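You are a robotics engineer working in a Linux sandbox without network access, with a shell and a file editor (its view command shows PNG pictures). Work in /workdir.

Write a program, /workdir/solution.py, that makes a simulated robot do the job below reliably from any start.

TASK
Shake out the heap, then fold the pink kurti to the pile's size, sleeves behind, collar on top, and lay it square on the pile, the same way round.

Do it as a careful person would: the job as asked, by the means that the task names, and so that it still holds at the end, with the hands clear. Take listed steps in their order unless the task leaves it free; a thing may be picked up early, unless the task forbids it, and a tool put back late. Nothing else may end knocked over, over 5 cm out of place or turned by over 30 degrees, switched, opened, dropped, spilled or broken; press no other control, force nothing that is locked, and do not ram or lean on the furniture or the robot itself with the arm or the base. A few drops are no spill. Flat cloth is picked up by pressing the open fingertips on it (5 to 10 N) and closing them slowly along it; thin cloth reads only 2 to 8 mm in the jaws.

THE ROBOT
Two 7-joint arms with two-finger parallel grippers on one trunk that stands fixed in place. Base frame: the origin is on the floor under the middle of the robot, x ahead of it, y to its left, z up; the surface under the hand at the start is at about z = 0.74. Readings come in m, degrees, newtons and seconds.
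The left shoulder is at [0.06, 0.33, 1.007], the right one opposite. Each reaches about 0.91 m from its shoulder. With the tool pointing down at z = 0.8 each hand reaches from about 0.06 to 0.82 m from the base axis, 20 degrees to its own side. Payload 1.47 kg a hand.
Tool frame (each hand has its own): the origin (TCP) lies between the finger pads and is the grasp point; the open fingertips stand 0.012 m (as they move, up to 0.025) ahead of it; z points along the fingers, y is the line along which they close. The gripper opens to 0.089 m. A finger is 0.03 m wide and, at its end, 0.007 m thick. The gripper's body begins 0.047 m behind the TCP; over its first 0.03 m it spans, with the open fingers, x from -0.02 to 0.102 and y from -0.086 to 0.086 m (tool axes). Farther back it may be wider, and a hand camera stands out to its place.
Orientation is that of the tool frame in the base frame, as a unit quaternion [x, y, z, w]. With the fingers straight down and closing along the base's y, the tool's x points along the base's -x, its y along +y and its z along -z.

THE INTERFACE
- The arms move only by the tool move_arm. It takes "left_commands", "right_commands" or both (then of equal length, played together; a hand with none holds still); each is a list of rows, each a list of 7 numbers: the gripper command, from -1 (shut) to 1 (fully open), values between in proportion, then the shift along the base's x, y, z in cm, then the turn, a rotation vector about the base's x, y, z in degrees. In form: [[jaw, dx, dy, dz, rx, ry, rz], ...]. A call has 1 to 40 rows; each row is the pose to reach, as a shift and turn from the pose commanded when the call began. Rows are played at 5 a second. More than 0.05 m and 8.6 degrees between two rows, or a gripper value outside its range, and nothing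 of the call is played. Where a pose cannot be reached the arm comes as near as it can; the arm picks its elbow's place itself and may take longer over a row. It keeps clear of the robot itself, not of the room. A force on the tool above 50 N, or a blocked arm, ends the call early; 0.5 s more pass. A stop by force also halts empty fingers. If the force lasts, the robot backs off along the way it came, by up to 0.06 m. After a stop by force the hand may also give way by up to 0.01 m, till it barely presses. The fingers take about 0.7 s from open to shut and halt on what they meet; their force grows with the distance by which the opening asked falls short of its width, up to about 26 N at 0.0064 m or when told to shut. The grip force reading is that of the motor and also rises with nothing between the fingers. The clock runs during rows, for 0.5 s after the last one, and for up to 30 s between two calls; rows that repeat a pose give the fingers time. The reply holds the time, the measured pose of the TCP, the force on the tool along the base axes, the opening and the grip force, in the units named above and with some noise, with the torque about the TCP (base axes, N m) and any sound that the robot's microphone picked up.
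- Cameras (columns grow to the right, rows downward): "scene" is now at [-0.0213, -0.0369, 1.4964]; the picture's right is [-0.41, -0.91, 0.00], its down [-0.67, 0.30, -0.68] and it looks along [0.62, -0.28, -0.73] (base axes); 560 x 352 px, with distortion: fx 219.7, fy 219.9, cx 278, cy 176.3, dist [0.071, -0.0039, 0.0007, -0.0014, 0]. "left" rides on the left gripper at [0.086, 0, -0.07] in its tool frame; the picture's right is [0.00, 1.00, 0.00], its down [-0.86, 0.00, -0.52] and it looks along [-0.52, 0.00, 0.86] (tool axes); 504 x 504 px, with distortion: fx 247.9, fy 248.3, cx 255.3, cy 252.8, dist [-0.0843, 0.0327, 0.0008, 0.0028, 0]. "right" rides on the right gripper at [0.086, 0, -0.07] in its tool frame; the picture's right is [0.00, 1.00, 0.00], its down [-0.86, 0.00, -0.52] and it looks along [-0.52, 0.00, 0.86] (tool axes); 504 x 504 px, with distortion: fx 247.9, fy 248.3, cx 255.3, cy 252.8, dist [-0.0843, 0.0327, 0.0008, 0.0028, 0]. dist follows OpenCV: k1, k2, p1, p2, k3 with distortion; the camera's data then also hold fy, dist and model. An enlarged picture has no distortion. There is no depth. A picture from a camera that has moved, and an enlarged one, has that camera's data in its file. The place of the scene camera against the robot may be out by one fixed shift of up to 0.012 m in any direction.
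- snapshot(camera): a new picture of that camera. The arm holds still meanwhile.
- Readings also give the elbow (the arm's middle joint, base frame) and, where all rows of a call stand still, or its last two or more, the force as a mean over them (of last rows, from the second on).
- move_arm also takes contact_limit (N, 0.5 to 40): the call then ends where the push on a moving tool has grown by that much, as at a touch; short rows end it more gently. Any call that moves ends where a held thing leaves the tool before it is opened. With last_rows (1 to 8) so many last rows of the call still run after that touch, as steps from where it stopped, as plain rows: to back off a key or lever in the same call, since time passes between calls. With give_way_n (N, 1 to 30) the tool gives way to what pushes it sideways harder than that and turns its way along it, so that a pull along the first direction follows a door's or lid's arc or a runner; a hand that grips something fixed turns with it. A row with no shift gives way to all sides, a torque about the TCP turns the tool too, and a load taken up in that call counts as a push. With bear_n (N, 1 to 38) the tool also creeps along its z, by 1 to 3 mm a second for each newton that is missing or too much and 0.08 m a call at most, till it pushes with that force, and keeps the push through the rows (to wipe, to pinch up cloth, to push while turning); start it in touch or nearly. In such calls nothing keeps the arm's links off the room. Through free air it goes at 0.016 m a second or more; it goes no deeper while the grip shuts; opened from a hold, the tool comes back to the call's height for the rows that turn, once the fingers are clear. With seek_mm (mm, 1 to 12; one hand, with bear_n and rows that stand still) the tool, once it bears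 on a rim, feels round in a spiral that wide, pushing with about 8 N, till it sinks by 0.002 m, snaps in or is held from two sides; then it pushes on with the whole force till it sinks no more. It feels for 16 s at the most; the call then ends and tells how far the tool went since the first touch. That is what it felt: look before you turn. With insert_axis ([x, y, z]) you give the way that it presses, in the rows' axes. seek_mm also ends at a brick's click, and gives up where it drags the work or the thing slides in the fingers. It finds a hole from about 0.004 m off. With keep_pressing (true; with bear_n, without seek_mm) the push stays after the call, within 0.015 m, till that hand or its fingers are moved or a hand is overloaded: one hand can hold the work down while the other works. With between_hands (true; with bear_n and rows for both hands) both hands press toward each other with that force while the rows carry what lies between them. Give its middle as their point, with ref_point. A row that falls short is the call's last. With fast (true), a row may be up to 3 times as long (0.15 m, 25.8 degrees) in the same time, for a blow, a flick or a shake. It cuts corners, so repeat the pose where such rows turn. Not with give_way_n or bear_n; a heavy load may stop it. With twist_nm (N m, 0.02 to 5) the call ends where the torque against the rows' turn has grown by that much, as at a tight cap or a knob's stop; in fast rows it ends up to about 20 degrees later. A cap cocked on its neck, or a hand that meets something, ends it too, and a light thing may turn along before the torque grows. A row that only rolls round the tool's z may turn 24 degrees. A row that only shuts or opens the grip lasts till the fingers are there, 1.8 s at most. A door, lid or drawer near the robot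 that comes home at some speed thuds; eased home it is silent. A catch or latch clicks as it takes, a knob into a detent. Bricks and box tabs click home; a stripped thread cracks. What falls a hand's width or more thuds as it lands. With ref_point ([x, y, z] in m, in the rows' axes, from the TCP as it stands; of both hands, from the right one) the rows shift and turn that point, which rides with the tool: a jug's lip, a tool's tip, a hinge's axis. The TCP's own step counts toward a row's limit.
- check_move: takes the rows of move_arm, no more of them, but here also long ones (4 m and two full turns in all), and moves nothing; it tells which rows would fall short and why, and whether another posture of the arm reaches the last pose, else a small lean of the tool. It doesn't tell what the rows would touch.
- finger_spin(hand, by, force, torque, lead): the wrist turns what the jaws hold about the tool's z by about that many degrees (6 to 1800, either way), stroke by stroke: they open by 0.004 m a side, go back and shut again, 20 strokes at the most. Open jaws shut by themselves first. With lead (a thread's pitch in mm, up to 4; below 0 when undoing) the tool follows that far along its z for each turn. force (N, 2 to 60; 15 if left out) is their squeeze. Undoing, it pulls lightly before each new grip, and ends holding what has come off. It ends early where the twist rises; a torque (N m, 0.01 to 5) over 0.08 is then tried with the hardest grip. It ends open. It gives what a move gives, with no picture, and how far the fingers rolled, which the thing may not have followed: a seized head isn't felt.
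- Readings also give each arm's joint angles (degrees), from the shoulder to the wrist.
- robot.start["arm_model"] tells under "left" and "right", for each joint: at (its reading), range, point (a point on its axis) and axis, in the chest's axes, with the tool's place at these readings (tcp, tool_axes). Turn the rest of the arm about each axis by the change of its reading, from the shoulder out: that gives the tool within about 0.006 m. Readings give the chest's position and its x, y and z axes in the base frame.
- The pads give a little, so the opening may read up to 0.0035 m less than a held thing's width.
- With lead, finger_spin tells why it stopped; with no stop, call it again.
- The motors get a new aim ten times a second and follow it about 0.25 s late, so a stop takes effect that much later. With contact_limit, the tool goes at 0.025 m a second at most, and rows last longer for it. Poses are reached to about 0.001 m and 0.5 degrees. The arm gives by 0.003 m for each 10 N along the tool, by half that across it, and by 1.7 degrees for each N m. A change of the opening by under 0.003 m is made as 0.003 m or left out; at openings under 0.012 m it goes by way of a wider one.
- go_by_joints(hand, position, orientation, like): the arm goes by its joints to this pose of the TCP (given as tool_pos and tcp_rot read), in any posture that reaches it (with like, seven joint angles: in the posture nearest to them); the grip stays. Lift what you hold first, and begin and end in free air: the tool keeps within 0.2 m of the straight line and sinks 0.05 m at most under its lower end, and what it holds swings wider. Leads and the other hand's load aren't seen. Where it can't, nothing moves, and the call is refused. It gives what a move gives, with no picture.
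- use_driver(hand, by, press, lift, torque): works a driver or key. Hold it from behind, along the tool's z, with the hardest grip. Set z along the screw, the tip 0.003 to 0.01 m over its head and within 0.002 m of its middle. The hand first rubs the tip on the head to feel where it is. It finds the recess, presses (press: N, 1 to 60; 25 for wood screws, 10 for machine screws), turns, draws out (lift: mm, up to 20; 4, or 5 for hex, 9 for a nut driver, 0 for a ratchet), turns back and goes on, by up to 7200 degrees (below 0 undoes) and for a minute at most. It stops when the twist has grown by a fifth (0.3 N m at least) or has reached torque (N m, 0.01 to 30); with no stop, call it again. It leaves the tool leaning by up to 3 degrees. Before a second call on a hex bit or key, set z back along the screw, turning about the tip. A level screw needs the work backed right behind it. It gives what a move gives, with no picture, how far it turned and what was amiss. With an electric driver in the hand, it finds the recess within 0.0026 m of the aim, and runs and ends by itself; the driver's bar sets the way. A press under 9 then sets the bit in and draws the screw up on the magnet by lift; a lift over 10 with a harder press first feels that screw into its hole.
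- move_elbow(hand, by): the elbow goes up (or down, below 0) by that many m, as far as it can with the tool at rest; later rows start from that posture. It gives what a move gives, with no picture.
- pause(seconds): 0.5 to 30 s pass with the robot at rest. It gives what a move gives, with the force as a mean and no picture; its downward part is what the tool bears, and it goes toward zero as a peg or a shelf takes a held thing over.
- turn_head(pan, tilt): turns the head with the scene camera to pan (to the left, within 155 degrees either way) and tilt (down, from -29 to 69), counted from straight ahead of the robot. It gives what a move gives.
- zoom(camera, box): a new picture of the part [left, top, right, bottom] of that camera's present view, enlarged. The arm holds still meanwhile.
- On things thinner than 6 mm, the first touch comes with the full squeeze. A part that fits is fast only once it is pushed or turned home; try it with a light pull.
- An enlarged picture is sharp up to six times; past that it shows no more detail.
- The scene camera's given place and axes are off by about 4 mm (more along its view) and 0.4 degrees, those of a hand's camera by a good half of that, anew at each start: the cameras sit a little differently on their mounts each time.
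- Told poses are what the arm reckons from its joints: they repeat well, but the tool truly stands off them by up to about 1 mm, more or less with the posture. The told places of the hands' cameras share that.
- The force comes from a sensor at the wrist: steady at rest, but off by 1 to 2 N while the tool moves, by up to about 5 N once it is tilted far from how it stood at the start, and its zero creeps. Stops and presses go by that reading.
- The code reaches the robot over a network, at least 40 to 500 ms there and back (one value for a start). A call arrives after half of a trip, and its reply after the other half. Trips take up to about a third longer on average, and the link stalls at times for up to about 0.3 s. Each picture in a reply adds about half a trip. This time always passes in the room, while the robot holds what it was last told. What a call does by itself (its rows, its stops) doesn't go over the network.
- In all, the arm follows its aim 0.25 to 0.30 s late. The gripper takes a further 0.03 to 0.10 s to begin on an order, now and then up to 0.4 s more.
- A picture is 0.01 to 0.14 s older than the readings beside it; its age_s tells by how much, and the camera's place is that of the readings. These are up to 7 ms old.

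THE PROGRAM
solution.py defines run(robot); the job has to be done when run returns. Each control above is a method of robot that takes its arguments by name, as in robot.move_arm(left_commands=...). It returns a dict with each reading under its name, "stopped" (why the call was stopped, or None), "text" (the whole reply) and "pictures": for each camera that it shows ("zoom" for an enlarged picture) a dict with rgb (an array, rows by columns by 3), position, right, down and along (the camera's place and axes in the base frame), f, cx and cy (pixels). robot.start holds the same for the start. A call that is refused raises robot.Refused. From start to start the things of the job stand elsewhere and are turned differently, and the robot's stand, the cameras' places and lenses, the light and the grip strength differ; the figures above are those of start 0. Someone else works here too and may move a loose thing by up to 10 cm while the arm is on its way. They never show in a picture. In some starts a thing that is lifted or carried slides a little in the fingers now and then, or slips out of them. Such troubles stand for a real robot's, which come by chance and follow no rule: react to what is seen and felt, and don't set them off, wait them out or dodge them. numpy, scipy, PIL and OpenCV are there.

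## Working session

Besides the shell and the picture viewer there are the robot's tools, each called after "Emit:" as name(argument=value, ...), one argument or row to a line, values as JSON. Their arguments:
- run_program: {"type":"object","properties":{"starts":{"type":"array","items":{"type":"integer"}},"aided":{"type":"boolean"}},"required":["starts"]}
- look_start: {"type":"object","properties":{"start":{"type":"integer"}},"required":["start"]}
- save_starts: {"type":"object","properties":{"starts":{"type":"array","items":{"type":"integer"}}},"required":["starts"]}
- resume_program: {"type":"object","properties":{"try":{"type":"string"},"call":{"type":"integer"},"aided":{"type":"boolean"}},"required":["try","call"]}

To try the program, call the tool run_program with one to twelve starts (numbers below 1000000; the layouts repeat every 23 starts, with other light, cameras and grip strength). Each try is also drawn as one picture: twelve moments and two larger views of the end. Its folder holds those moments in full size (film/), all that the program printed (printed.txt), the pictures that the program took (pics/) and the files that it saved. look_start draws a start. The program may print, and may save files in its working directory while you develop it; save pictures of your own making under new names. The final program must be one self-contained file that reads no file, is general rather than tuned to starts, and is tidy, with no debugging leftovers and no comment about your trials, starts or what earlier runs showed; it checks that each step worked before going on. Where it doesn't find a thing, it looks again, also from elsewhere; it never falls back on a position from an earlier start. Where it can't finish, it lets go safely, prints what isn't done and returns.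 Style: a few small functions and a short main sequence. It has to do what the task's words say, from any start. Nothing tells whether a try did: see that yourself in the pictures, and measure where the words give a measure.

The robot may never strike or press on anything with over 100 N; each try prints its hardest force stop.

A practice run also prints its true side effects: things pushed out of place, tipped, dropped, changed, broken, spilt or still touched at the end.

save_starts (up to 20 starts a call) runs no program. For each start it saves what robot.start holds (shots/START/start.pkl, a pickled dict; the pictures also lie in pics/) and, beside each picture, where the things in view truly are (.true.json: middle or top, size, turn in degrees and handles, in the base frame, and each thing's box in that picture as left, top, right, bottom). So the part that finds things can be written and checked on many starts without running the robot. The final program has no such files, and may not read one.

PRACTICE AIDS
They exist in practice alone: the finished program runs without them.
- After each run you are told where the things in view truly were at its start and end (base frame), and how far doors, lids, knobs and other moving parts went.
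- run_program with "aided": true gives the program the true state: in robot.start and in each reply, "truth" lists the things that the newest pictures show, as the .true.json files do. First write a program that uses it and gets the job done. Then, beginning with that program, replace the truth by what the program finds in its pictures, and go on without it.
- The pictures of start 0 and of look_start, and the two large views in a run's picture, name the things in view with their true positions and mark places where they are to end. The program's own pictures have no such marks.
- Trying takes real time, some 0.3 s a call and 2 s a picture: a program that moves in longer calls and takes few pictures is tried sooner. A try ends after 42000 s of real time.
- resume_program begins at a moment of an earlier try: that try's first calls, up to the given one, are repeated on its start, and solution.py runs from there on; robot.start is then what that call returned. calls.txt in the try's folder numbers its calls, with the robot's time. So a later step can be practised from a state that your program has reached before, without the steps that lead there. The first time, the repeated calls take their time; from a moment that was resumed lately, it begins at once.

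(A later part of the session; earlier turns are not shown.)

```bash
cd /workdir; cat > dev/lib2.py <<'EOF'
import numpy as np, cv2, time, pickle, json
from scipy.spatial.transform import Rotation as Rot
HANDS=('left','right')
SH={'left':np.array([0.06,0.33,1.007]),'right':np.array([0.06,-0.33,1.007])}
LOG=open('log.txt','w',buffering=1)
def say(*a): print(*a,file=LOG)
def V(*a): return np.array(a,float)
def az(d): return np.degrees(np.arctan2(d[1],d[0]))
def unit(a): return V(np.cos(np.radians(a)),np.sin(np.radians(a)),0)
def rot_of(p):
    return Rot.from_rotvec([p[5],-p[4],0],degrees=True)*Rot.from_euler('z',p[3],degrees=True)*Rot.from_quat([1,0,0,0])
def pose(p,cam,toward=0,lean=0,w=0.0):
    return V(*p,cam,*(lean*unit(toward)[:2]),w)
def unpose(p,q,cam0,w):
    R=Rot.from_quat(q); z=R.apply([0,0,1.]); l=np.degrees(np.arccos(np.clip(-z[2],-1,1))); lv=l*unit(az(z))[:2]
    cam=az((Rot.from_rotvec([lv[1],-lv[0],0],degrees=True).inv()*R).apply([1.,0,0]))
    return V(*p,cam0+(cam-cam0+180)%360-180,*lv,w)
def jaw(w): return float(np.clip(2*w/0.089-1,-1,1))
def ahead(w): return 0.012+np.sqrt(0.055**2-(w/2-0.009)**2)-0.042
T0=time.time()
class Arms:
    def __init__(s, robot):
        s.r=robot; s.last=r=robot.start; s.p={}
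        for h in HANDS:
            w=r[h+'_opening'] if r[h+'_grip_force']<5 else 0.0
            d=np.array(r[h+'_tool_pos'])-SH[h]
            s.p[h]=unpose(r[h+'_tool_pos'],r[h+'_tcp_rot'],az(d)+r[h+'_joint angles'][6]*(1 if h=='left' else -1),w)
    def sync(s):
        for h in HANDS: s.p[h]=unpose(s.last[h+'_tool_pos'],s.last[h+'_tcp_rot'],s.p[h][3],s.p[h][6])
    def log(s,tag=''):
        r=s.last
        say(f"[{tag}] t={r['t']} real={time.time()-T0:.0f} stop={r['stopped']}")
        for h in HANDS: say('    ',h[0],r[h+'_tool_pos'],'F',r[h+'_contact_force'],'w',r[h+'_opening'],r[h+'_grip_force'],'q',[round(a) for a in r[h+'_joint angles']])
        for l in r['text'].split('\n'):
            if not l.startswith(('t:','left_','right_','chest','head','left joints','right joints')): say('   !!',l)
    def cmd(s,paths):
        return {h+'_commands':[[jaw(p[6]),*((p[:3]-s.p[h][:3])*100),*(rot_of(p)*rot_of(s.p[h]).inv()).as_rotvec(degrees=True)] for p in path] for h,path in paths.items()}
    def rows(s,paths,**kw):
        n=len(next(iter(paths.values())))
        for a in range(0,n,40):
            part={h:p[a:a+40] for h,p in paths.items()}
            s.last=s.r.move_arm(**s.cmd(part),**kw)
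            bad=s.last['stopped'] or 'out of reach' in s.last['text']
            for h,path in part.items(): s.p[h]=path[-1].copy()
            if bad or 'bear_n' in kw: s.sync()
            if bad: break
        return s.last
    def plan(s,legs,step=0.048,turn=8.0):
        hands=[h for h in HANDS if any(h in l for l in legs)]
        cur={h:s.p[h] for h in hands}; paths={h:[] for h in hands}
        for leg in legs:
            goal={h:leg.get(h,cur[h]) for h in hands}
            n=leg.get('n',1)
            for h in hands:
                d=goal[h]-cur[h]
                n=max(n,int(np.ceil(np.linalg.norm(d[:3])/leg.get('step',step))),int(np.ceil(np.linalg.norm(d[3:6])/turn)))
            for h in hands:
                paths[h]+=[cur[h]+(goal[h]-cur[h])*k/n for k in range(1,n+1)]; cur[h]=goal[h]
        return paths
    def go(s,*legs,tag='',**kw):
        f=kw.get('fast')
        r=s.rows(s.plan(legs,0.14 if f else 0.048,24 if f else 8.0),**kw); s.log(tag); return r
    def at(s,h,d=(0,0,0),w=None,z=None):
        p=s.p[h].copy(); p[:3]+=d
        if w is not None: p[6]=w
        if z is not None: p[2]=z
        return p
def truth(r,name='pink kurti'):
    for t in r.get('truth',[]):
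        if t['name']==name: return t
def tshow(r):
    k=truth(r)
    if k: say('   truth',{a:k[a] for a in ('own_corners','neck','lies_open','top_z','centre')})
    return k
EOF
cat dev/lib2.py > solution.py; cat >> solution.py <<'EOF'
def run(robot):
    A=Arms(robot); k=truth(robot.start)
    say(A.p)
    s=V(*k['own_corners'][2]); c=V(*k['centre']); d=(c-s); d[2]=0; d/=np.linalg.norm(d)
    g=s+0.02*d; g[2]=0.74
    robot.turn_head(pan=10,tilt=40)
    A.go(dict(left=pose(V(0.35,0.5,1.0),0,w=0.089),right=pose(V(0.45,-0.25,1.0),0,w=0.05)),tag='unwind',fast=True)
    A.go(dict(right=pose(g+V(0,0,0.16),100,w=0.05)),tag='over',fast=True)
    robot.snapshot(camera='right')
    A.go(dict(right=A.at('right',z=0.795)),tag='near')
    A.go(dict(right=A.at('right',z=0.755)),contact_limit=5,tag='touch')
    A.go(dict(right=A.at('right',w=0),n=4),bear_n=7,tag='pinch')
    A.go(dict(right=A.at('right',(-0.05,0.05,0.3))),dict(right=pose(V(0.45,0.2,1.38),55,55,75)),fast=True,tag='lift')
    r=robot.zoom(camera='scene',box=[100,0,380,280]); tshow(r)
    A.go(*[dict(right=A.at('right',(0,0,dz))) for dz in (-0.14,-0.14,0,0,-0.14,-0.14,0,0,0)],fast=True,tag='shake')
    r=robot.zoom(camera='scene',box=[100,0,380,280]); tshow(r)
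    robot.snapshot(camera='scene')
EOF
```

```text
(no output)
```

Emit:
run_program(
  starts=[1,3,4,5,6,9,11,16],
  aided=true,
)

```text
start 1: the program ran to its end; ended at 22 s after 12 calls; force stops 0; side effects: child kurti is still touched; picture: runs/007_start1/film.png
truly, at the start (base frame, m): pink kurti middle [0.675, -0.288, 0.772], its own corners (two of the hem, then the upper outer ends) [[0.676, -0.208, 0.741], [0.679, -0.281, 0.741], [0.573, -0.33, 0.741], [0.756, -0.238, 0.741]], the middle of its top edge [0.646, -0.37, 0.745], 21% lying open; folded yellow kurti middle [0.378, -0.136, 0.771], turned -80.0 degrees; folded green kurti middle [0.39, -0.124, 0.75], turned -83.0 degrees
truly, at the end (base frame, m): pink kurti middle [0.466, 0.217, 1.133], its own corners (two of the hem, then the upper outer ends) [[0.453, 0.171, 0.913], [0.487, 0.161, 1.07], [0.444, 0.233, 1.362], [0.479, 0.259, 0.935]], the middle of its top edge [0.508, 0.157, 1.165], 9% lying open; pearl thread middle [0.658, 0.663, 0.745]

start 3: the program ran to its end; ended at 26 s after 12 calls; force stops 0; side effects: child kurti is still touched; picture: runs/007_start3/film.png
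truly, at the start (base frame, m): pink kurti middle [0.674, -0.287, 0.772], its own corners (two of the hem, then the upper outer ends) [[0.678, -0.207, 0.741], [0.678, -0.28, 0.741], [0.571, -0.325, 0.741], [0.756, -0.24, 0.741]], the middle of its top edge [0.642, -0.368, 0.745], 21% lying open; folded yellow kurti middle [0.398, -0.107, 0.771], turned -93.0 degrees; folded green kurti middle [0.408, -0.106, 0.75], turned -95.0 degrees
truly, at the end (base frame, m): pink kurti middle [0.469, 0.218, 1.131], its own corners (two of the hem, then the upper outer ends) [[0.449, 0.189, 0.905], [0.499, 0.155, 1.07], [0.436, 0.224, 1.362], [0.528, 0.244, 0.933]], the middle of its top edge [0.442, 0.29, 1.159], 11% lying open; pearl thread middle [0.657, 0.663, 0.745]

start 4: the program ran to its end; ended at 21 s after 12 calls; force stops 0; side effects: child kurti is still touched; picture: runs/007_start4/film.png
truly, at the start (base frame, m): pink kurti middle [0.69, -0.316, 0.772], its own corners (two of the hem, then the upper outer ends) [[0.668, -0.239, 0.741], [0.692, -0.308, 0.741], [0.604, -0.385, 0.741], [0.753, -0.245, 0.741]], the middle of its top edge [0.686, -0.403, 0.745], 20% lying open; folded yellow kurti middle [0.4, -0.147, 0.771], turned -59.0 degrees; folded green kurti middle [0.406, -0.142, 0.75], turned -62.0 degrees
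truly, at the end (base frame, m): pink kurti middle [0.683, -0.318, 0.765], its own corners (two of the hem, then the upper outer ends) [[0.669, -0.238, 0.741], [0.682, -0.312, 0.741], [0.61, -0.383, 0.743], [0.753, -0.245, 0.741]], the middle of its top edge [0.678, -0.409, 0.743], 20% lying open; folded yellow kurti middle [0.4, -0.147, 0.771], turned -59.0 degrees; folded green kurti middle [0.406, -0.142, 0.75], turned -62.0 degrees; pearl thread middle [0.657, 0.663, 0.745]

start 5: the program ran to its end; ended at 21 s after 12 calls; force stops 0; side effects: none; picture: runs/007_start5/film.png
truly, at the start (base frame, m): pink kurti middle [0.686, -0.347, 0.772], its own corners (two of the hem, then the upper outer ends) [[0.666, -0.27, 0.741], [0.688, -0.34, 0.741], [0.599, -0.415, 0.741], [0.75, -0.278, 0.741]], the middle of its top edge [0.68, -0.434, 0.745], 21% lying open; folded yellow kurti middle [0.443, -0.08, 0.771], turned -64.0 degrees; folded green kurti middle [0.45, -0.075, 0.75], turned -67.0 degrees
truly, at the end (base frame, m): pink kurti middle [0.686, -0.347, 0.772], its own corners (two of the hem, then the upper outer ends) [[0.666, -0.27, 0.741], [0.688, -0.34, 0.741], [0.599, -0.415, 0.741], [0.75, -0.278, 0.741]], the middle of its top edge [0.68, -0.434, 0.745], 21% lying open; pearl thread middle [0.657, 0.663, 0.745]

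start 6: the program ran to its end; ended at 22 s after 12 calls; force stops 0; side effects: none; picture: runs/007_start6/film.png
truly, at the start (base frame, m): pink kurti middle [0.667, -0.291, 0.772], its own corners (two of the hem, then the upper outer ends) [[0.641, -0.216, 0.741], [0.668, -0.284, 0.741], [0.586, -0.366, 0.741], [0.726, -0.217, 0.741]], the middle of its top edge [0.668, -0.378, 0.745], 21% lying open; folded yellow kurti middle [0.463, -0.099, 0.771], turned -91.0 degrees; folded green kurti middle [0.473, -0.097, 0.75], turned -94.0 degrees
truly, at the end (base frame, m): pink kurti middle [0.663, -0.292, 0.769], its own corners (two of the hem, then the upper outer ends) [[0.641, -0.216, 0.741], [0.667, -0.285, 0.741], [0.582, -0.362, 0.741], [0.726, -0.217, 0.741]], the middle of its top edge [0.665, -0.381, 0.745], 21% lying open; pearl thread middle [0.658, 0.663, 0.745]

start 9: the program ran to its end; ended at 23 s after 12 calls; force stops 0; side effects: child kurti is still touched; picture: runs/007_start9/film.png
truly, at the start (base frame, m): pink kurti middle [0.659, -0.269, 0.772], its own corners (two of the hem, then the upper outer ends) [[0.669, -0.191, 0.741], [0.663, -0.263, 0.741], [0.553, -0.3, 0.741], [0.745, -0.23, 0.741]], the middle of its top edge [0.621, -0.348, 0.745], 21% lying open; folded yellow kurti middle [0.389, -0.096, 0.771], turned -91.0 degrees; folded green kurti middle [0.399, -0.095, 0.75], turned -94.0 degrees
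truly, at the end (base frame, m): pink kurti middle [0.467, 0.222, 1.128], its own corners (two of the hem, then the upper outer ends) [[0.499, 0.221, 0.906], [0.499, 0.154, 1.067], [0.442, 0.234, 1.357], [0.471, 0.268, 0.928]], the middle of its top edge [0.509, 0.171, 1.153], 9% lying open; pearl thread middle [0.657, 0.663, 0.745]

start 11: the program ran to its end; ended at 21 s after 12 calls; force stops 1, the hardest at 114 N; side effects: child kurti is still touched; picture: runs/007_start11/film.png
truly, at the start (base frame, m): pink kurti middle [0.686, -0.285, 0.772], its own corners (two of the hem, then the upper outer ends) [[0.654, -0.212, 0.741], [0.687, -0.277, 0.741], [0.61, -0.365, 0.741], [0.739, -0.206, 0.741]], the middle of its top edge [0.693, -0.371, 0.745], 21% lying open; folded yellow kurti middle [0.399, -0.14, 0.771], turned -100.0 degrees; folded green kurti middle [0.409, -0.143, 0.75], turned -102.0 degrees
truly, at the end (base frame, m): pink kurti middle [0.685, -0.288, 0.766], its own corners (two of the hem, then the upper outer ends) [[0.654, -0.21, 0.741], [0.675, -0.28, 0.741], [0.633, -0.36, 0.742], [0.739, -0.206, 0.741]], the middle of its top edge [0.697, -0.377, 0.746], 20% lying open; folded green kurti middle [0.409, -0.143, 0.75], turned -102.0 degrees; folded yellow kurti middle [0.399, -0.14, 0.771], turned -100.0 degrees; pearl thread middle [0.658, 0.663, 0.745]

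start 16: the program ran to its end; ended at 23 s after 12 calls; force stops 0; side effects: child kurti is still touched; picture: runs/007_start16/film.png
truly, at the start (base frame, m): pink kurti middle [0.659, -0.266, 0.772], its own corners (two of the hem, then the upper outer ends) [[0.67, -0.187, 0.741], [0.663, -0.26, 0.741], [0.552, -0.295, 0.741], [0.745, -0.227, 0.741]], the middle of its top edge [0.619, -0.343, 0.745], 21% lying open; folded yellow kurti middle [0.409, -0.062, 0.771], turned -114.0 degrees; folded green kurti middle [0.419, -0.058, 0.75], turned -116.0 degrees
truly, at the end (base frame, m): pink kurti middle [0.467, 0.221, 1.129], its own corners (two of the hem, then the upper outer ends) [[0.486, 0.219, 0.904], [0.508, 0.237, 1.068], [0.441, 0.228, 1.368], [0.485, 0.266, 0.929]], the middle of its top edge [0.493, 0.165, 1.158], 9% lying open; pearl thread middle [0.658, 0.663, 0.745]
```

```bash
cd /workdir; ls runs; ls runs/007_start1; cat runs/007_start1/log.txt; for d in runs/007*; do echo $d; grep -E '^\[shake|!!' $d/log.txt; tail -1 $d/log.txt; stat -c %y $d/printed.txt; done
```

```text
003_start1
004_start0
005_start0
006_start1
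006_start3
006_start4
007_start1
007_start11
007_start16
007_start3
007_start4
007_start5
007_start6
007_start9
calls.txt
film
film.png
log.txt
pics
printed.txt
solution.py
{'left': array([ 4.612e-01, -3.740e-02,  9.824e-01, -1.800e+02,  0.000e+00,
        0.000e+00,  8.880e-02]), 'right': array([ 2.86600000e-01, -3.63500000e-01,  1.07220000e+00, -1.79885408e+02,
        1.14591406e-01,  1.14591406e-04,  8.88000000e-02])}
[unwind] t=4.6 real=3 stop=None
     l [0.3511, 0.4992, 1.0001] F [0.2, 0.1, 0.2] w 0.0888 0.1 q [-14, -28, -14, 137, -7, 70, -24]
     r [0.4503, -0.2513, 1.0] F [0.2, 0.1, -0.2] w 0.0504 0.1 q [-14, -16, 23, 127, 7, 68, 6]
[over] t=7.1 real=5 stop=None
     l [0.3513, 0.4992, 1.0001] F [0.2, 0.0, -0.1] w 0.0888 0.2 q [-14, -28, -14, 137, -7, 70, -24]
     r [0.5913, -0.3226, 0.9008] F [0.0, 0.0, -0.2] w 0.0504 0.1 q [-15, 16, 17, 109, -6, 56, -95]
[near] t=9.6 real=20 stop=None
     l [0.3512, 0.4992, 1.0001] F [0.3, 0.0, -0.1] w 0.0888 0.1 q [-14, -28, -14, 137, -7, 70, -24]
     r [0.5914, -0.3224, 0.7949] F [-0.1, 0.1, 0.1] w 0.0504 0.0 q [-16, 26, 18, 114, -12, 42, -91]
[touch] t=11.8 real=48 stop=stopped in row 1 (right hand): the force on the tool changed by as much as was asked; the commanded pose now lies on the row's line, as far along as the tool got
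     l [0.3511, 0.4992, 1.0001] F [0.2, -0.1, -0.2] w 0.0888 0.1 q [-14, -28, -14, 137, -7, 70, -24]
     r [0.5921, -0.3225, 0.7702] F [-0.3, -0.3, 2.8] w 0.0504 0.4 q [-15, 29, 17, 114, -13, 38, -90]
   !! stopped in row 1 (right hand): the force on the tool changed by as much as was asked; the commanded pose now lies on the row's line, as far along as the tool got
[pinch] t=15.0 real=107 stop=None
     l [0.3511, 0.4992, 1.0001] F [0.3, -0.1, 0.0] w 0.0888 0.1 q [-14, -28, -14, 137, -7, 70, -24]
     r [0.5937, -0.3233, 0.7707] F [1.3, 0.3, 7.4] w 0.0044 24.7 q [-16, 30, 17, 114, -13, 38, -91]
[lift] t=17.9 real=152 stop=None
     l [0.3512, 0.4992, 1.0] F [0.0, 0.0, -0.2] w 0.0888 0.1 q [-14, -28, -14, 137, -7, 70, -24]
     r [0.4466, 0.201, 1.3759] F [-1.4, -0.9, -0.5] w 0.004 25.4 q [-14, 1, 68, 91, 3, 14, -4]
   truth {'own_corners': [[0.453, 0.24, 0.913], [0.48, 0.19, 1.065], [0.443, 0.234, 1.362], [0.516, 0.305, 0.947]], 'neck': [0.504, 0.167, 1.163], 'lies_open': 0.11, 'top_z': 1.383, 'centre': [0.477, 0.248, 1.137]}
[shake] t=21.6 real=191 stop=None
     l [0.3513, 0.4991, 1.0001] F [0.1, 0.0, 0.1] w 0.0888 0.1 q [-14, -28, -14, 137, -7, 70, -24]
     r [0.4477, 0.2003, 1.3755] F [-1.3, -0.8, -0.7] w 0.004 24.8 q [-18, 1, 72, 92, 3, 13, -4]
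   truth {'own_corners': [[0.463, 0.184, 0.912], [0.492, 0.169, 1.069], [0.444, 0.233, 1.362], [0.485, 0.271, 0.937]], 'neck': [0.512, 0.163, 1.164], 'lies_open': 0.09, 'top_z': 1.383, 'centre': [0.47, 0.222, 1.134]}
runs/007_start1
   !! stopped in row 1 (right hand): the force on the tool changed by as much as was asked; the commanded pose now lies on the row's line, as far along as the tool got
[shake] t=21.6 real=191 stop=None
   truth {'own_corners': [[0.463, 0.184, 0.912], [0.492, 0.169, 1.069], [0.444, 0.233, 1.362], [0.485, 0.271, 0.937]], 'neck': [0.512, 0.163, 1.164], 'lies_open': 0.09, 'top_z': 1.383, 'centre': [0.47, 0.222, 1.134]}
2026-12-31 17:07:33.558183956 +0000
runs/007_start11
   !! the right forearm leant on something, up to 22 N
   !! stops so far: 1
   !! stopped in row 5 (right hand): the arm was blocked (forearm on something outside); the commanded pose is now the measured one
   !! the right forearm leant on something, up to 14 N
   !! stops so far: 1
   !! the right forearm leant on something, up to 52 N
   !! hardest press of base, trunk or arm so far: 49 N
   !! stops so far: 1
   !! stopped in row 1 (right hand): the force on the tool changed by as much as was asked; the commanded pose now lies on the row's line, as far along as the tool got
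   !! the right forearm leant on something, up to 28 N
   !! hardest press of base, trunk or arm so far: 49 N
   !! stops so far: 1
   !! the right forearm leant on something, up to 46 N
   !! hardest press of base, trunk or arm so far: 49 N
   !! stops so far: 2
   !! stopped in row 2 (right hand): the arm was blocked (forearm on something outside); the commanded pose is now the measured one
[shake] t=21.0 real=210 stop=stopped in row 2 (right hand): the force on the tool passed its limit at 114 N (the readings are from after the stop); the commanded pose is now the measured one
   !! the right forearm leant on something, up to 27 N
   !! hardest press of base, trunk or arm so far: 49 N
   !! stops so far: 3, the hardest at 114 N
   !! stopped in row 2 (right hand): the force on the tool passed its limit at 114 N (the readings are from after the stop); the commanded pose is now the measured one
   truth {'own_corners': [[0.654, -0.21, 0.741], [0.675, -0.28, 0.741], [0.633, -0.36, 0.742], [0.739, -0.206, 0.741]], 'neck': [0.697, -0.377, 0.746], 'lies_open': 0.2, 'top_z': 0.836, 'centre': [0.685, -0.287, 0.766]}
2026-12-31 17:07:34.251151832 +0000
runs/007_start16
   !! stopped in row 1 (right hand): the force on the tool changed by as much as was asked; the commanded pose now lies on the row's line, as far along as the tool got
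[shake] t=22.7 real=230 stop=None
   truth {'own_corners': [[0.484, 0.215, 0.905], [0.507, 0.234, 1.067], [0.441, 0.228, 1.368], [0.484, 0.261, 0.929]], 'neck': [0.491, 0.163, 1.159], 'lies_open': 0.09, 'top_z': 1.386, 'centre': [0.466, 0.219, 1.129]}
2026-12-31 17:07:33.888715472 +0000
runs/007_start3
   !! stopped in row 1 (right hand): the force on the tool changed by as much as was asked; the commanded pose now lies on the row's line, as far along as the tool got
[shake] t=25.0 real=247 stop=None
   truth {'own_corners': [[0.447, 0.19, 0.905], [0.501, 0.156, 1.07], [0.436, 0.224, 1.362], [0.527, 0.244, 0.933]], 'neck': [0.443, 0.291, 1.159], 'lies_open': 0.11, 'top_z': 1.386, 'centre': [0.469, 0.219, 1.131]}
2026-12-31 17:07:34.132730855 +0000
runs/007_start4
   !! the right forearm leant on something, up to 56 N
   !! hardest press of base, trunk or arm so far: 55 N
   !! stops so far: 1
   !! stopped in row 5 (right hand): the arm was blocked; the commanded pose is now the measured one
   !! the right forearm leant on something, up to 41 N
   !! hardest press of base, trunk or arm so far: 55 N
   !! stops so far: 2
   !! stopped in row 2 (right hand): the arm was blocked; the commanded pose is now the measured one
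   !! the right forearm leant on something, up to 41 N
   !! hardest press of base, trunk or arm so far: 55 N
   !! stops so far: 2
   !! stopped in row 4 (right hand): the force on the tool changed by as much as was asked; the commanded pose now lies on the row's line, as far along as the tool got
   !! the right forearm leant on something, up to 22 N
   !! hardest press of base, trunk or arm so far: 55 N
   !! stops so far: 2
   !! the right forearm leant on something, up to 35 N
   !! hardest press of base, trunk or arm so far: 55 N
   !! stops so far: 3
   !! stopped in row 2 (right hand): the arm was blocked; the commanded pose is now the measured one
[shake] t=20.4 real=170 stop=stopped in row 2 (right hand): the arm was blocked; the commanded pose is now the measured one
   !! the right forearm leant on something, up to 38 N
   !! hardest press of base, trunk or arm so far: 55 N
   !! stops so far: 4
   !! stopped in row 2 (right hand): the arm was blocked; the commanded pose is now the measured one
   truth {'own_corners': [[0.669, -0.238, 0.741], [0.682, -0.312, 0.741], [0.61, -0.383, 0.743], [0.753, -0.245, 0.741]], 'neck': [0.678, -0.409, 0.743], 'lies_open': 0.2, 'top_z': 0.837, 'centre': [0.683, -0.318, 0.765]}
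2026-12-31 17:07:33.823901836 +0000
runs/007_start5
   !! the right forearm leant on something, up to 153 N
   !! hardest press of base, trunk or arm so far: 147 N
   !! stops so far: 1
   !! stopped in row 5 (right hand): the arm was blocked (forearm on something outside); the commanded pose is now the measured one
   !! the right forearm leant on something, up to 41 N
   !! hardest press of base, trunk or arm so far: 147 N
   !! stops so far: 2
   !! stopped in row 2 (right hand): the arm was blocked (forearm on something outside); the commanded pose is now the measured one
   !! the right forearm leant on something, up to 57 N
   !! hardest press of base, trunk or arm so far: 147 N
   !! stops so far: 3
   !! stopped in row 2 (right hand): the arm was blocked (forearm on something outside); the commanded pose is now the measured one
   !! hardest press of base, trunk or arm so far: 147 N
   !! stops so far: 3
   !! hardest press of base, trunk or arm so far: 147 N
   !! stops so far: 3
[shake] t=21.2 real=17 stop=None
   !! hardest press of base, trunk or arm so far: 147 N
   !! stops so far: 3
   truth {'own_corners': [[0.666, -0.27, 0.741], [0.688, -0.34, 0.741], [0.599, -0.415, 0.741], [0.75, -0.278, 0.741]], 'neck': [0.68, -0.434, 0.745], 'lies_open': 0.21, 'top_z': 0.851, 'centre': [0.686, -0.347, 0.772]}
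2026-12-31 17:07:33.626203415 +0000
runs/007_start6
   !! the right forearm leant on something, up to 13 N
   !! stops so far: 1
   !! stopped in row 3 (right hand): the arm was blocked; the commanded pose is now the measured one
   !! the right forearm leant on something, up to 54 N
   !! hardest press of base, trunk or arm so far: 51 N
   !! stops so far: 2
   !! stopped in row 2 (right hand): the arm was blocked (forearm on something outside); the commanded pose is now the measured one
   !! hardest press of base, trunk or arm so far: 51 N
   !! stops so far: 2
   !! hardest press of base, trunk or arm so far: 51 N
   !! stops so far: 2
[shake] t=21.2 real=123 stop=None
   !! hardest press of base, trunk or arm so far: 51 N
   !! stops so far: 2
   truth {'own_corners': [[0.641, -0.216, 0.741], [0.667, -0.285, 0.741], [0.582, -0.362, 0.741], [0.726, -0.217, 0.741]], 'neck': [0.665, -0.381, 0.745], 'lies_open': 0.21, 'top_z': 0.84, 'centre': [0.663, -0.292, 0.769]}
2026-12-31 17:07:46.152458684 +0000
runs/007_start9
   !! stopped in row 1 (right hand): the force on the tool changed by as much as was asked; the commanded pose now lies on the row's line, as far along as the tool got
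[shake] t=22.7 real=226 stop=None
   truth {'own_corners': [[0.497, 0.214, 0.906], [0.495, 0.15, 1.067], [0.442, 0.234, 1.357], [0.469, 0.262, 0.927]], 'neck': [0.505, 0.167, 1.153], 'lies_open': 0.09, 'top_z': 1.38, 'centre': [0.465, 0.219, 1.128]}
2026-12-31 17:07:46.467979310 +0000
```

```bash
cd /workdir; ls runs/007_start1/pics; python3 -c "
import cv2, numpy as np, glob
ims=[]
for s in (1,3,9,16):
    f=sorted(glob.glob(f'runs/007_start{s}/pics/*zoom.png'))
    ims.append(np.vstack([cv2.resize(cv2.imread(x),(400,400)) for x in f]))
cv2.imwrite('viz/a.png',np.hstack(ims))
"
```

```text
000_left.json
000_left.png
000_right.json
000_right.png
000_scene.json
000_scene.png
005_right.json
005_right.png
011_zoom.json
011_zoom.png
014_zoom.json
014_zoom.png
015_scene.json
015_scene.png
```

View /workdir/viz/a.png

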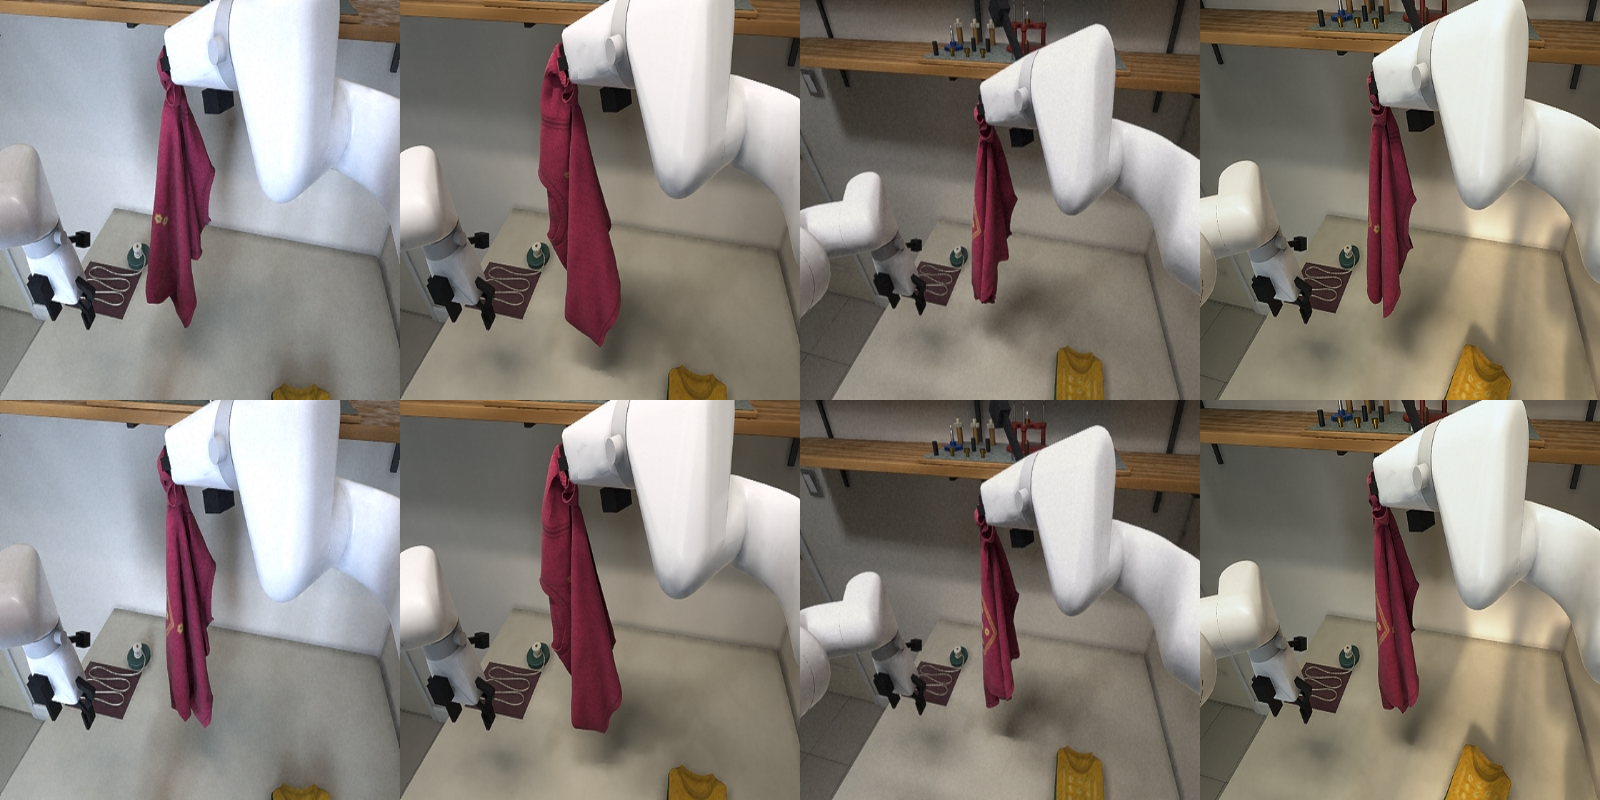

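View /workdir/runs/007_start1/film.png

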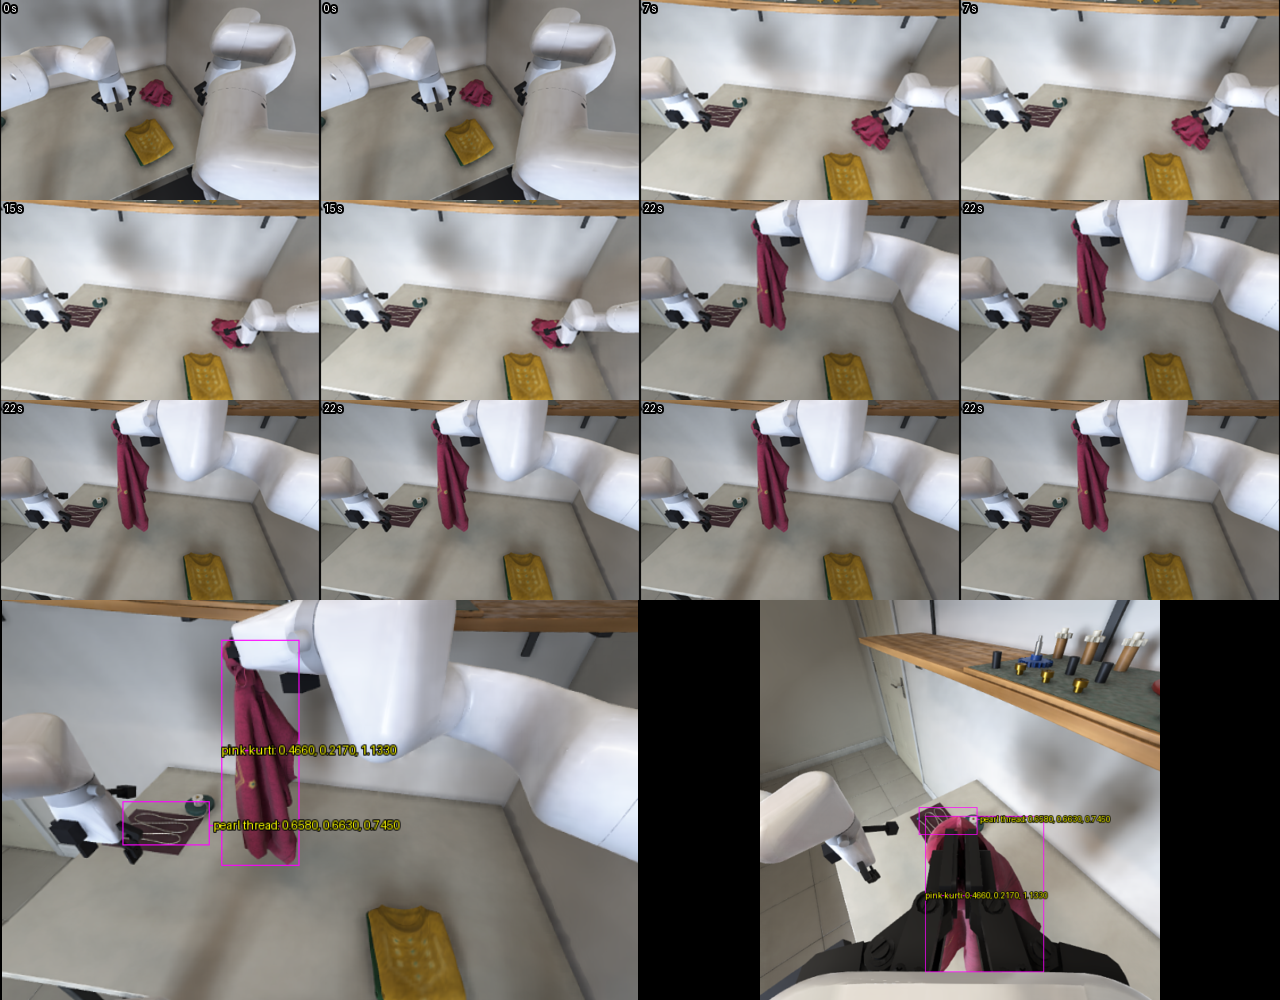

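```bash
cd /workdir; cat >> dev/lib2.py <<'EOF'
import os
def variant(tag):
    os.makedirs('/tmp/var',exist_ok=True)
    for i in range(1000):
        try: os.mkdir(f'/tmp/var/{tag}_{i}'); say('variant',i,os.getcwd()); return i
        except FileExistsError: pass
TABLE=0.74
def reach_lean(h,p):
    d=p-SH[h]; r=np.hypot(d[0],d[1])
    rmax0=np.interp(p[2],[0.75,0.9,1.05,1.15,1.25,1.35,1.45],[0.72,0.71,0.65,0.59,0.50,0.35,0.1])
    for lean in range(0,90,2):
        a=np.radians(lean)
        # wrist centre must stay within the arm's span
        wr=r-0.247*np.sin(a)-0.076*np.cos(a); wz=d[2]+0.247*np.cos(a)-0.076*np.sin(a)
        if np.hypot(wr,wz)<0.615: break
    return az(d),lean
def near_cam(h,p,close):
    """camera azimuth for a closing direction, nearest the arm's own direction"""
    a=az(p-SH[h]); return a+(close+90-a+90)%180-90
def P(h,p,cam,w=0.0,minlean=0):
    p=np.array(p,float); t,l=reach_lean(h,p); return pose(p,cam,t,max(l,minlean),w)
def pinch(A,tag,w=0.05,force=7,top=0.745,**goals):
    over={};low={}
    for h,g in goals.items():
        g=g.copy(); z=rot_of(g).apply([0,0,1.]); g[6]=w; g[2]=top; g[:3]-=z*(ahead(w)+0.004); low[h]=g
        o=g.copy(); o[2]+=0.10; over[h]=o
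    A.go(over,tag=tag+' over',fast=True)
    A.go(low,tag=tag+' low')
    return A.go(dict({h:A.at(h,w=0) for h in goals},n=3),bear_n=force,tag=tag+' pinch')
def release(A,tag,hands=HANDS,w=0.04):
    return A.go(dict({h:A.at(h,w=w) for h in hands},n=2),{h:A.at(h,(0,0,0.10),w=w) for h in hands},tag=tag+' release')
def park(A):
    A.go(dict(left=pose(V(0.25,0.72,1.05),40,w=0.05),right=pose(V(0.45,-0.22,1.0),20,w=0.05)),fast=True,tag='park')
def look(A):
    r=A.r.snapshot(camera='scene'); r=A.r.zoom(camera='scene',box=[170,66,390,286]); return tshow(r)
EOF
cat dev/lib2.py > solution.py; cat >> solution.py <<'EOF'
def inward(k,i,d=0.02):
    s=V(*k['own_corners'][i]); c=V(*k['centre']); v=c-s; v[2]=0; v/=np.linalg.norm(v); return s+d*v, az(v)
def lay(A,sep,hang,x0,x1,yc,tag):
    def both(x,z):
        return {h:P(h,V(x,yc+s*sep/2,z),A.p[h][3]*0) for h,s in (('left',1),('right',-1))}
    A.go({h:A.at(h,(0,0,0.12)) for h in HANDS},both(x0,TABLE+hang+0.05),tag=tag+' lift',fast=True)
    tshow(A.r.snapshot(camera='scene'))
    A.go(both(x0,TABLE+hang-0.02),both(x1+0.1*np.sign(x0-x1),TABLE+0.07),both(x1,TABLE+0.035),tag=tag+' lay')
    release(A,tag); park(A); return look(A)
def run(robot):
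    v=variant('e3')
    A=Arms(robot); k=truth(robot.start)
    g,a=inward(k,2)
    robot.turn_head(pan=28,tilt=52)
    A.go(dict(left=pose(V(0.3,0.6,1.0),0,w=0.05),right=pose(V(0.45,-0.22,1.0),0,w=0.05)),tag='unwind',fast=True)
    pinch(A,'S1',right=pose(g,0,-90,15),top=0.747)
    A.go(dict(right=A.at('right',(-0.05,0.05,0.3))),dict(right=P('right',V(0.45,0.1,1.27),40)),dict(right=P('right',V(0.42,0.42,1.24),60)),fast=True,tag='lift')
    tshow(robot.snapshot(camera='scene'))
    A.go(dict(right=P('right',V(0.42,0.42,1.19),60)),dict(right=P('right',V(0.46,0.15,0.88),40)),dict(right=P('right',V(0.48,0.02,0.83),30)),tag='drag')
    k=look(A)
    i=[0,3][v%2]
    s=V(*k['own_corners'][i]); d=A.p['right'][:3]-s; d[2]=0; d/=np.linalg.norm(d); g=s+0.02*d
    pinch(A,'tip',left=P('left',g,near_cam('left',g,az(d)+90*((v//2)%2==0))))
    k=lay(A,[0.44,0.40][v%2],0.33,0.68,0.33,0.29,'first')
    for rep in range(2):
        pair=[(2,3),(0,1)][(v//4+rep)%2] 
        gs=[inward(k,i)[0] for i in pair]
        if np.dot(gs[0]-gs[1],unit(116))<0: gs=gs[::-1]
        close=az(gs[0]-gs[1])+90
        pinch(A,'pair',**{h:P(h,g,near_cam(h,g,close)) for h,g in zip(HANDS,gs)})
        k=lay(A,0.40 if pair==(2,3) else 0.24,0.36,0.68,0.28,0.29,'second')
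    A.go(dict(left=pose(V(0.45,0.29,1.1),0,0,25,w=0.089)),fast=True,tag='view')
    robot.snapshot(camera='left')
EOF
```

```text
(no output)
```

Emit:
run_program(
  starts=[1,3,9,16,24,26,32,39],
  aided=true,
)

```text
start 1: the program ran to its end; ended at 99 s after 42 calls; force stops 0; side effects: none; picture: runs/008_start1/film.png
truly, at the start (base frame, m): pink kurti middle [0.675, -0.288, 0.772], its own corners (two of the hem, then the upper outer ends) [[0.676, -0.208, 0.741], [0.679, -0.281, 0.741], [0.573, -0.33, 0.741], [0.756, -0.238, 0.741]], the middle of its top edge [0.646, -0.37, 0.745], 21% lying open; folded yellow kurti middle [0.378, -0.136, 0.771], turned -80.0 degrees; folded green kurti middle [0.39, -0.124, 0.75], turned -83.0 degrees
truly, at the end (base frame, m): pink kurti middle [0.671, 0.309, 0.763], its own corners (two of the hem, then the upper outer ends) [[0.671, 0.443, 0.821], [0.643, 0.215, 0.789], [0.678, 0.134, 0.741], [0.755, 0.38, 0.753]], the middle of its top edge [0.69, 0.286, 0.742], 24% lying open; folded yellow kurti middle [0.378, -0.136, 0.771], turned -80.0 degrees; folded green kurti middle [0.39, -0.124, 0.75], turned -83.0 degrees

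start 3: the program ran to its end; ended at 88 s after 42 calls; force stops 0; side effects: none; picture: runs/008_start3/film.png
truly, at the start (base frame, m): pink kurti middle [0.674, -0.287, 0.772], its own corners (two of the hem, then the upper outer ends) [[0.678, -0.207, 0.741], [0.678, -0.28, 0.741], [0.571, -0.325, 0.741], [0.756, -0.24, 0.741]], the middle of its top edge [0.642, -0.368, 0.745], 21% lying open; folded yellow kurti middle [0.398, -0.107, 0.771], turned -93.0 degrees; folded green kurti middle [0.408, -0.106, 0.75], turned -95.0 degrees
truly, at the end (base frame, m): pink kurti middle [0.691, 0.181, 0.772], its own corners (two of the hem, then the upper outer ends) [[0.765, 0.121, 0.744], [0.748, 0.125, 0.788], [0.667, 0.115, 0.748], [0.564, 0.264, 0.742]], the middle of its top edge [0.737, 0.194, 0.742], 19% lying open; folded yellow kurti middle [0.398, -0.107, 0.771], turned -93.0 degrees; folded green kurti middle [0.408, -0.106, 0.75], turned -95.0 degrees

start 9: the program ran to its end; ended at 75 s after 42 calls; force stops 0; side effects: none; picture: runs/008_start9/film.png
truly, at the start (base frame, m): pink kurti middle [0.659, -0.269, 0.772], its own corners (two of the hem, then the upper outer ends) [[0.669, -0.191, 0.741], [0.663, -0.263, 0.741], [0.553, -0.3, 0.741], [0.745, -0.23, 0.741]], the middle of its top edge [0.621, -0.348, 0.745], 21% lying open; folded yellow kurti middle [0.389, -0.096, 0.771], turned -91.0 degrees; folded green kurti middle [0.399, -0.095, 0.75], turned -94.0 degrees
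truly, at the end (base frame, m): pink kurti middle [0.428, 0.086, 0.757], its own corners (two of the hem, then the upper outer ends) [[0.582, 0.244, 0.745], [0.5, 0.072, 0.75], [0.348, 0.128, 0.741], [0.545, -0.014, 0.744]], the middle of its top edge [0.378, 0.071, 0.749], 35% lying open; folded yellow kurti middle [0.389, -0.096, 0.771], turned -91.0 degrees; folded green kurti middle [0.399, -0.095, 0.75], turned -94.0 degrees

start 16: the program ran to its end; ended at 69 s after 42 calls; force stops 0; side effects: none; picture: runs/008_start16/film.png
truly, at the start (base frame, m): pink kurti middle [0.659, -0.266, 0.772], its own corners (two of the hem, then the upper outer ends) [[0.67, -0.187, 0.741], [0.663, -0.26, 0.741], [0.552, -0.295, 0.741], [0.745, -0.227, 0.741]], the middle of its top edge [0.619, -0.343, 0.745], 21% lying open; folded yellow kurti middle [0.409, -0.062, 0.771], turned -114.0 degrees; folded green kurti middle [0.419, -0.058, 0.75], turned -116.0 degrees
truly, at the end (base frame, m): pink kurti middle [0.329, 0.279, 0.748], its own corners (two of the hem, then the upper outer ends) [[0.518, 0.395, 0.742], [0.473, 0.124, 0.747], [0.277, 0.075, 0.747], [0.274, 0.528, 0.753]], the middle of its top edge [0.362, 0.307, 0.746], 58% lying open; folded yellow kurti middle [0.409, -0.062, 0.771], turned -114.0 degrees; folded green kurti middle [0.419, -0.058, 0.75], turned -116.0 degrees

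start 24: the program ran to its end; ended at 81 s after 42 calls; force stops 0; side effects: none; picture: runs/008_start24/film.png
truly, at the start (base frame, m): pink kurti middle [0.675, -0.288, 0.772], its own corners (two of the hem, then the upper outer ends) [[0.676, -0.208, 0.741], [0.679, -0.281, 0.741], [0.573, -0.33, 0.741], [0.756, -0.238, 0.741]], the middle of its top edge [0.646, -0.37, 0.745], 21% lying open; folded yellow kurti middle [0.378, -0.136, 0.771], turned -80.0 degrees; folded green kurti middle [0.39, -0.124, 0.75], turned -83.0 degrees
truly, at the end (base frame, m): pink kurti middle [0.447, 0.082, 0.757], its own corners (two of the hem, then the upper outer ends) [[0.573, 0.119, 0.745], [0.621, 0.126, 0.742], [0.434, 0.043, 0.741], [0.383, 0.019, 0.758]], the middle of its top edge [0.359, 0.109, 0.765], 40% lying open; folded yellow kurti middle [0.378, -0.136, 0.771], turned -80.0 degrees; folded green kurti middle [0.39, -0.124, 0.75], turned -83.0 degrees

start 26: the program ran to its end; ended at 88 s after 42 calls; force stops 1, the hardest at 95 N; side effects: none; picture: runs/008_start26/film.png
truly, at the start (base frame, m): pink kurti middle [0.674, -0.287, 0.772], its own corners (two of the hem, then the upper outer ends) [[0.678, -0.208, 0.741], [0.678, -0.281, 0.741], [0.571, -0.326, 0.741], [0.756, -0.24, 0.741]], the middle of its top edge [0.642, -0.368, 0.745], 21% lying open; folded yellow kurti middle [0.398, -0.107, 0.771], turned -93.0 degrees; folded green kurti middle [0.408, -0.106, 0.75], turned -95.0 degrees
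truly, at the end (base frame, m): pink kurti middle [0.678, 0.296, 0.757], its own corners (two of the hem, then the upper outer ends) [[0.557, 0.43, 0.742], [0.616, 0.145, 0.753], [0.672, 0.145, 0.748], [0.711, 0.463, 0.741]], the middle of its top edge [0.67, 0.271, 0.742], 36% lying open; folded yellow kurti middle [0.398, -0.107, 0.771], turned -93.0 degrees; folded green kurti middle [0.408, -0.106, 0.75], turned -95.0 degrees

start 32: the program ran to its end; ended at 100 s after 42 calls; force stops 1, the hardest at 64 N; side effects: none; picture: runs/008_start32/film.png
truly, at the start (base frame, m): pink kurti middle [0.659, -0.27, 0.772], its own corners (two of the hem, then the upper outer ends) [[0.669, -0.191, 0.741], [0.663, -0.264, 0.741], [0.553, -0.3, 0.741], [0.744, -0.23, 0.741]], the middle of its top edge [0.62, -0.348, 0.745], 21% lying open; folded yellow kurti middle [0.389, -0.096, 0.771], turned -91.0 degrees; folded green kurti middle [0.399, -0.095, 0.75], turned -94.0 degrees
truly, at the end (base frame, m): pink kurti middle [0.648, 0.478, 0.773], its own corners (two of the hem, then the upper outer ends) [[0.614, 0.567, 0.744], [0.71, 0.517, 0.742], [0.644, 0.398, 0.788], [0.598, 0.432, 0.741]], the middle of its top edge [0.588, 0.545, 0.742], 18% lying open; folded yellow kurti middle [0.389, -0.096, 0.771], turned -91.0 degrees; folded green kurti middle [0.399, -0.095, 0.75], turned -94.0 degrees

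start 39: the program ran to its end; ended at 82 s after 42 calls; force stops 0; side effects: none; picture: runs/008_start39/film.png
truly, at the start (base frame, m): pink kurti middle [0.659, -0.266, 0.772], its own corners (two of the hem, then the upper outer ends) [[0.67, -0.187, 0.741], [0.663, -0.26, 0.741], [0.552, -0.295, 0.741], [0.745, -0.227, 0.741]], the middle of its top edge [0.619, -0.343, 0.745], 21% lying open; folded yellow kurti middle [0.409, -0.062, 0.771], turned -114.0 degrees; folded green kurti middle [0.419, -0.058, 0.75], turned -116.0 degrees
truly, at the end (base frame, m): pink kurti middle [0.448, 0.313, 0.747], its own corners (two of the hem, then the upper outer ends) [[0.284, 0.389, 0.775], [0.292, 0.154, 0.76], [0.585, 0.102, 0.748], [0.553, 0.435, 0.756]], the middle of its top edge [0.6, 0.333, 0.742], 76% lying open; folded yellow kurti middle [0.414, -0.072, 0.771], turned -110.0 degrees; folded green kurti middle [0.42, -0.059, 0.75], turned -115.0 degrees
```

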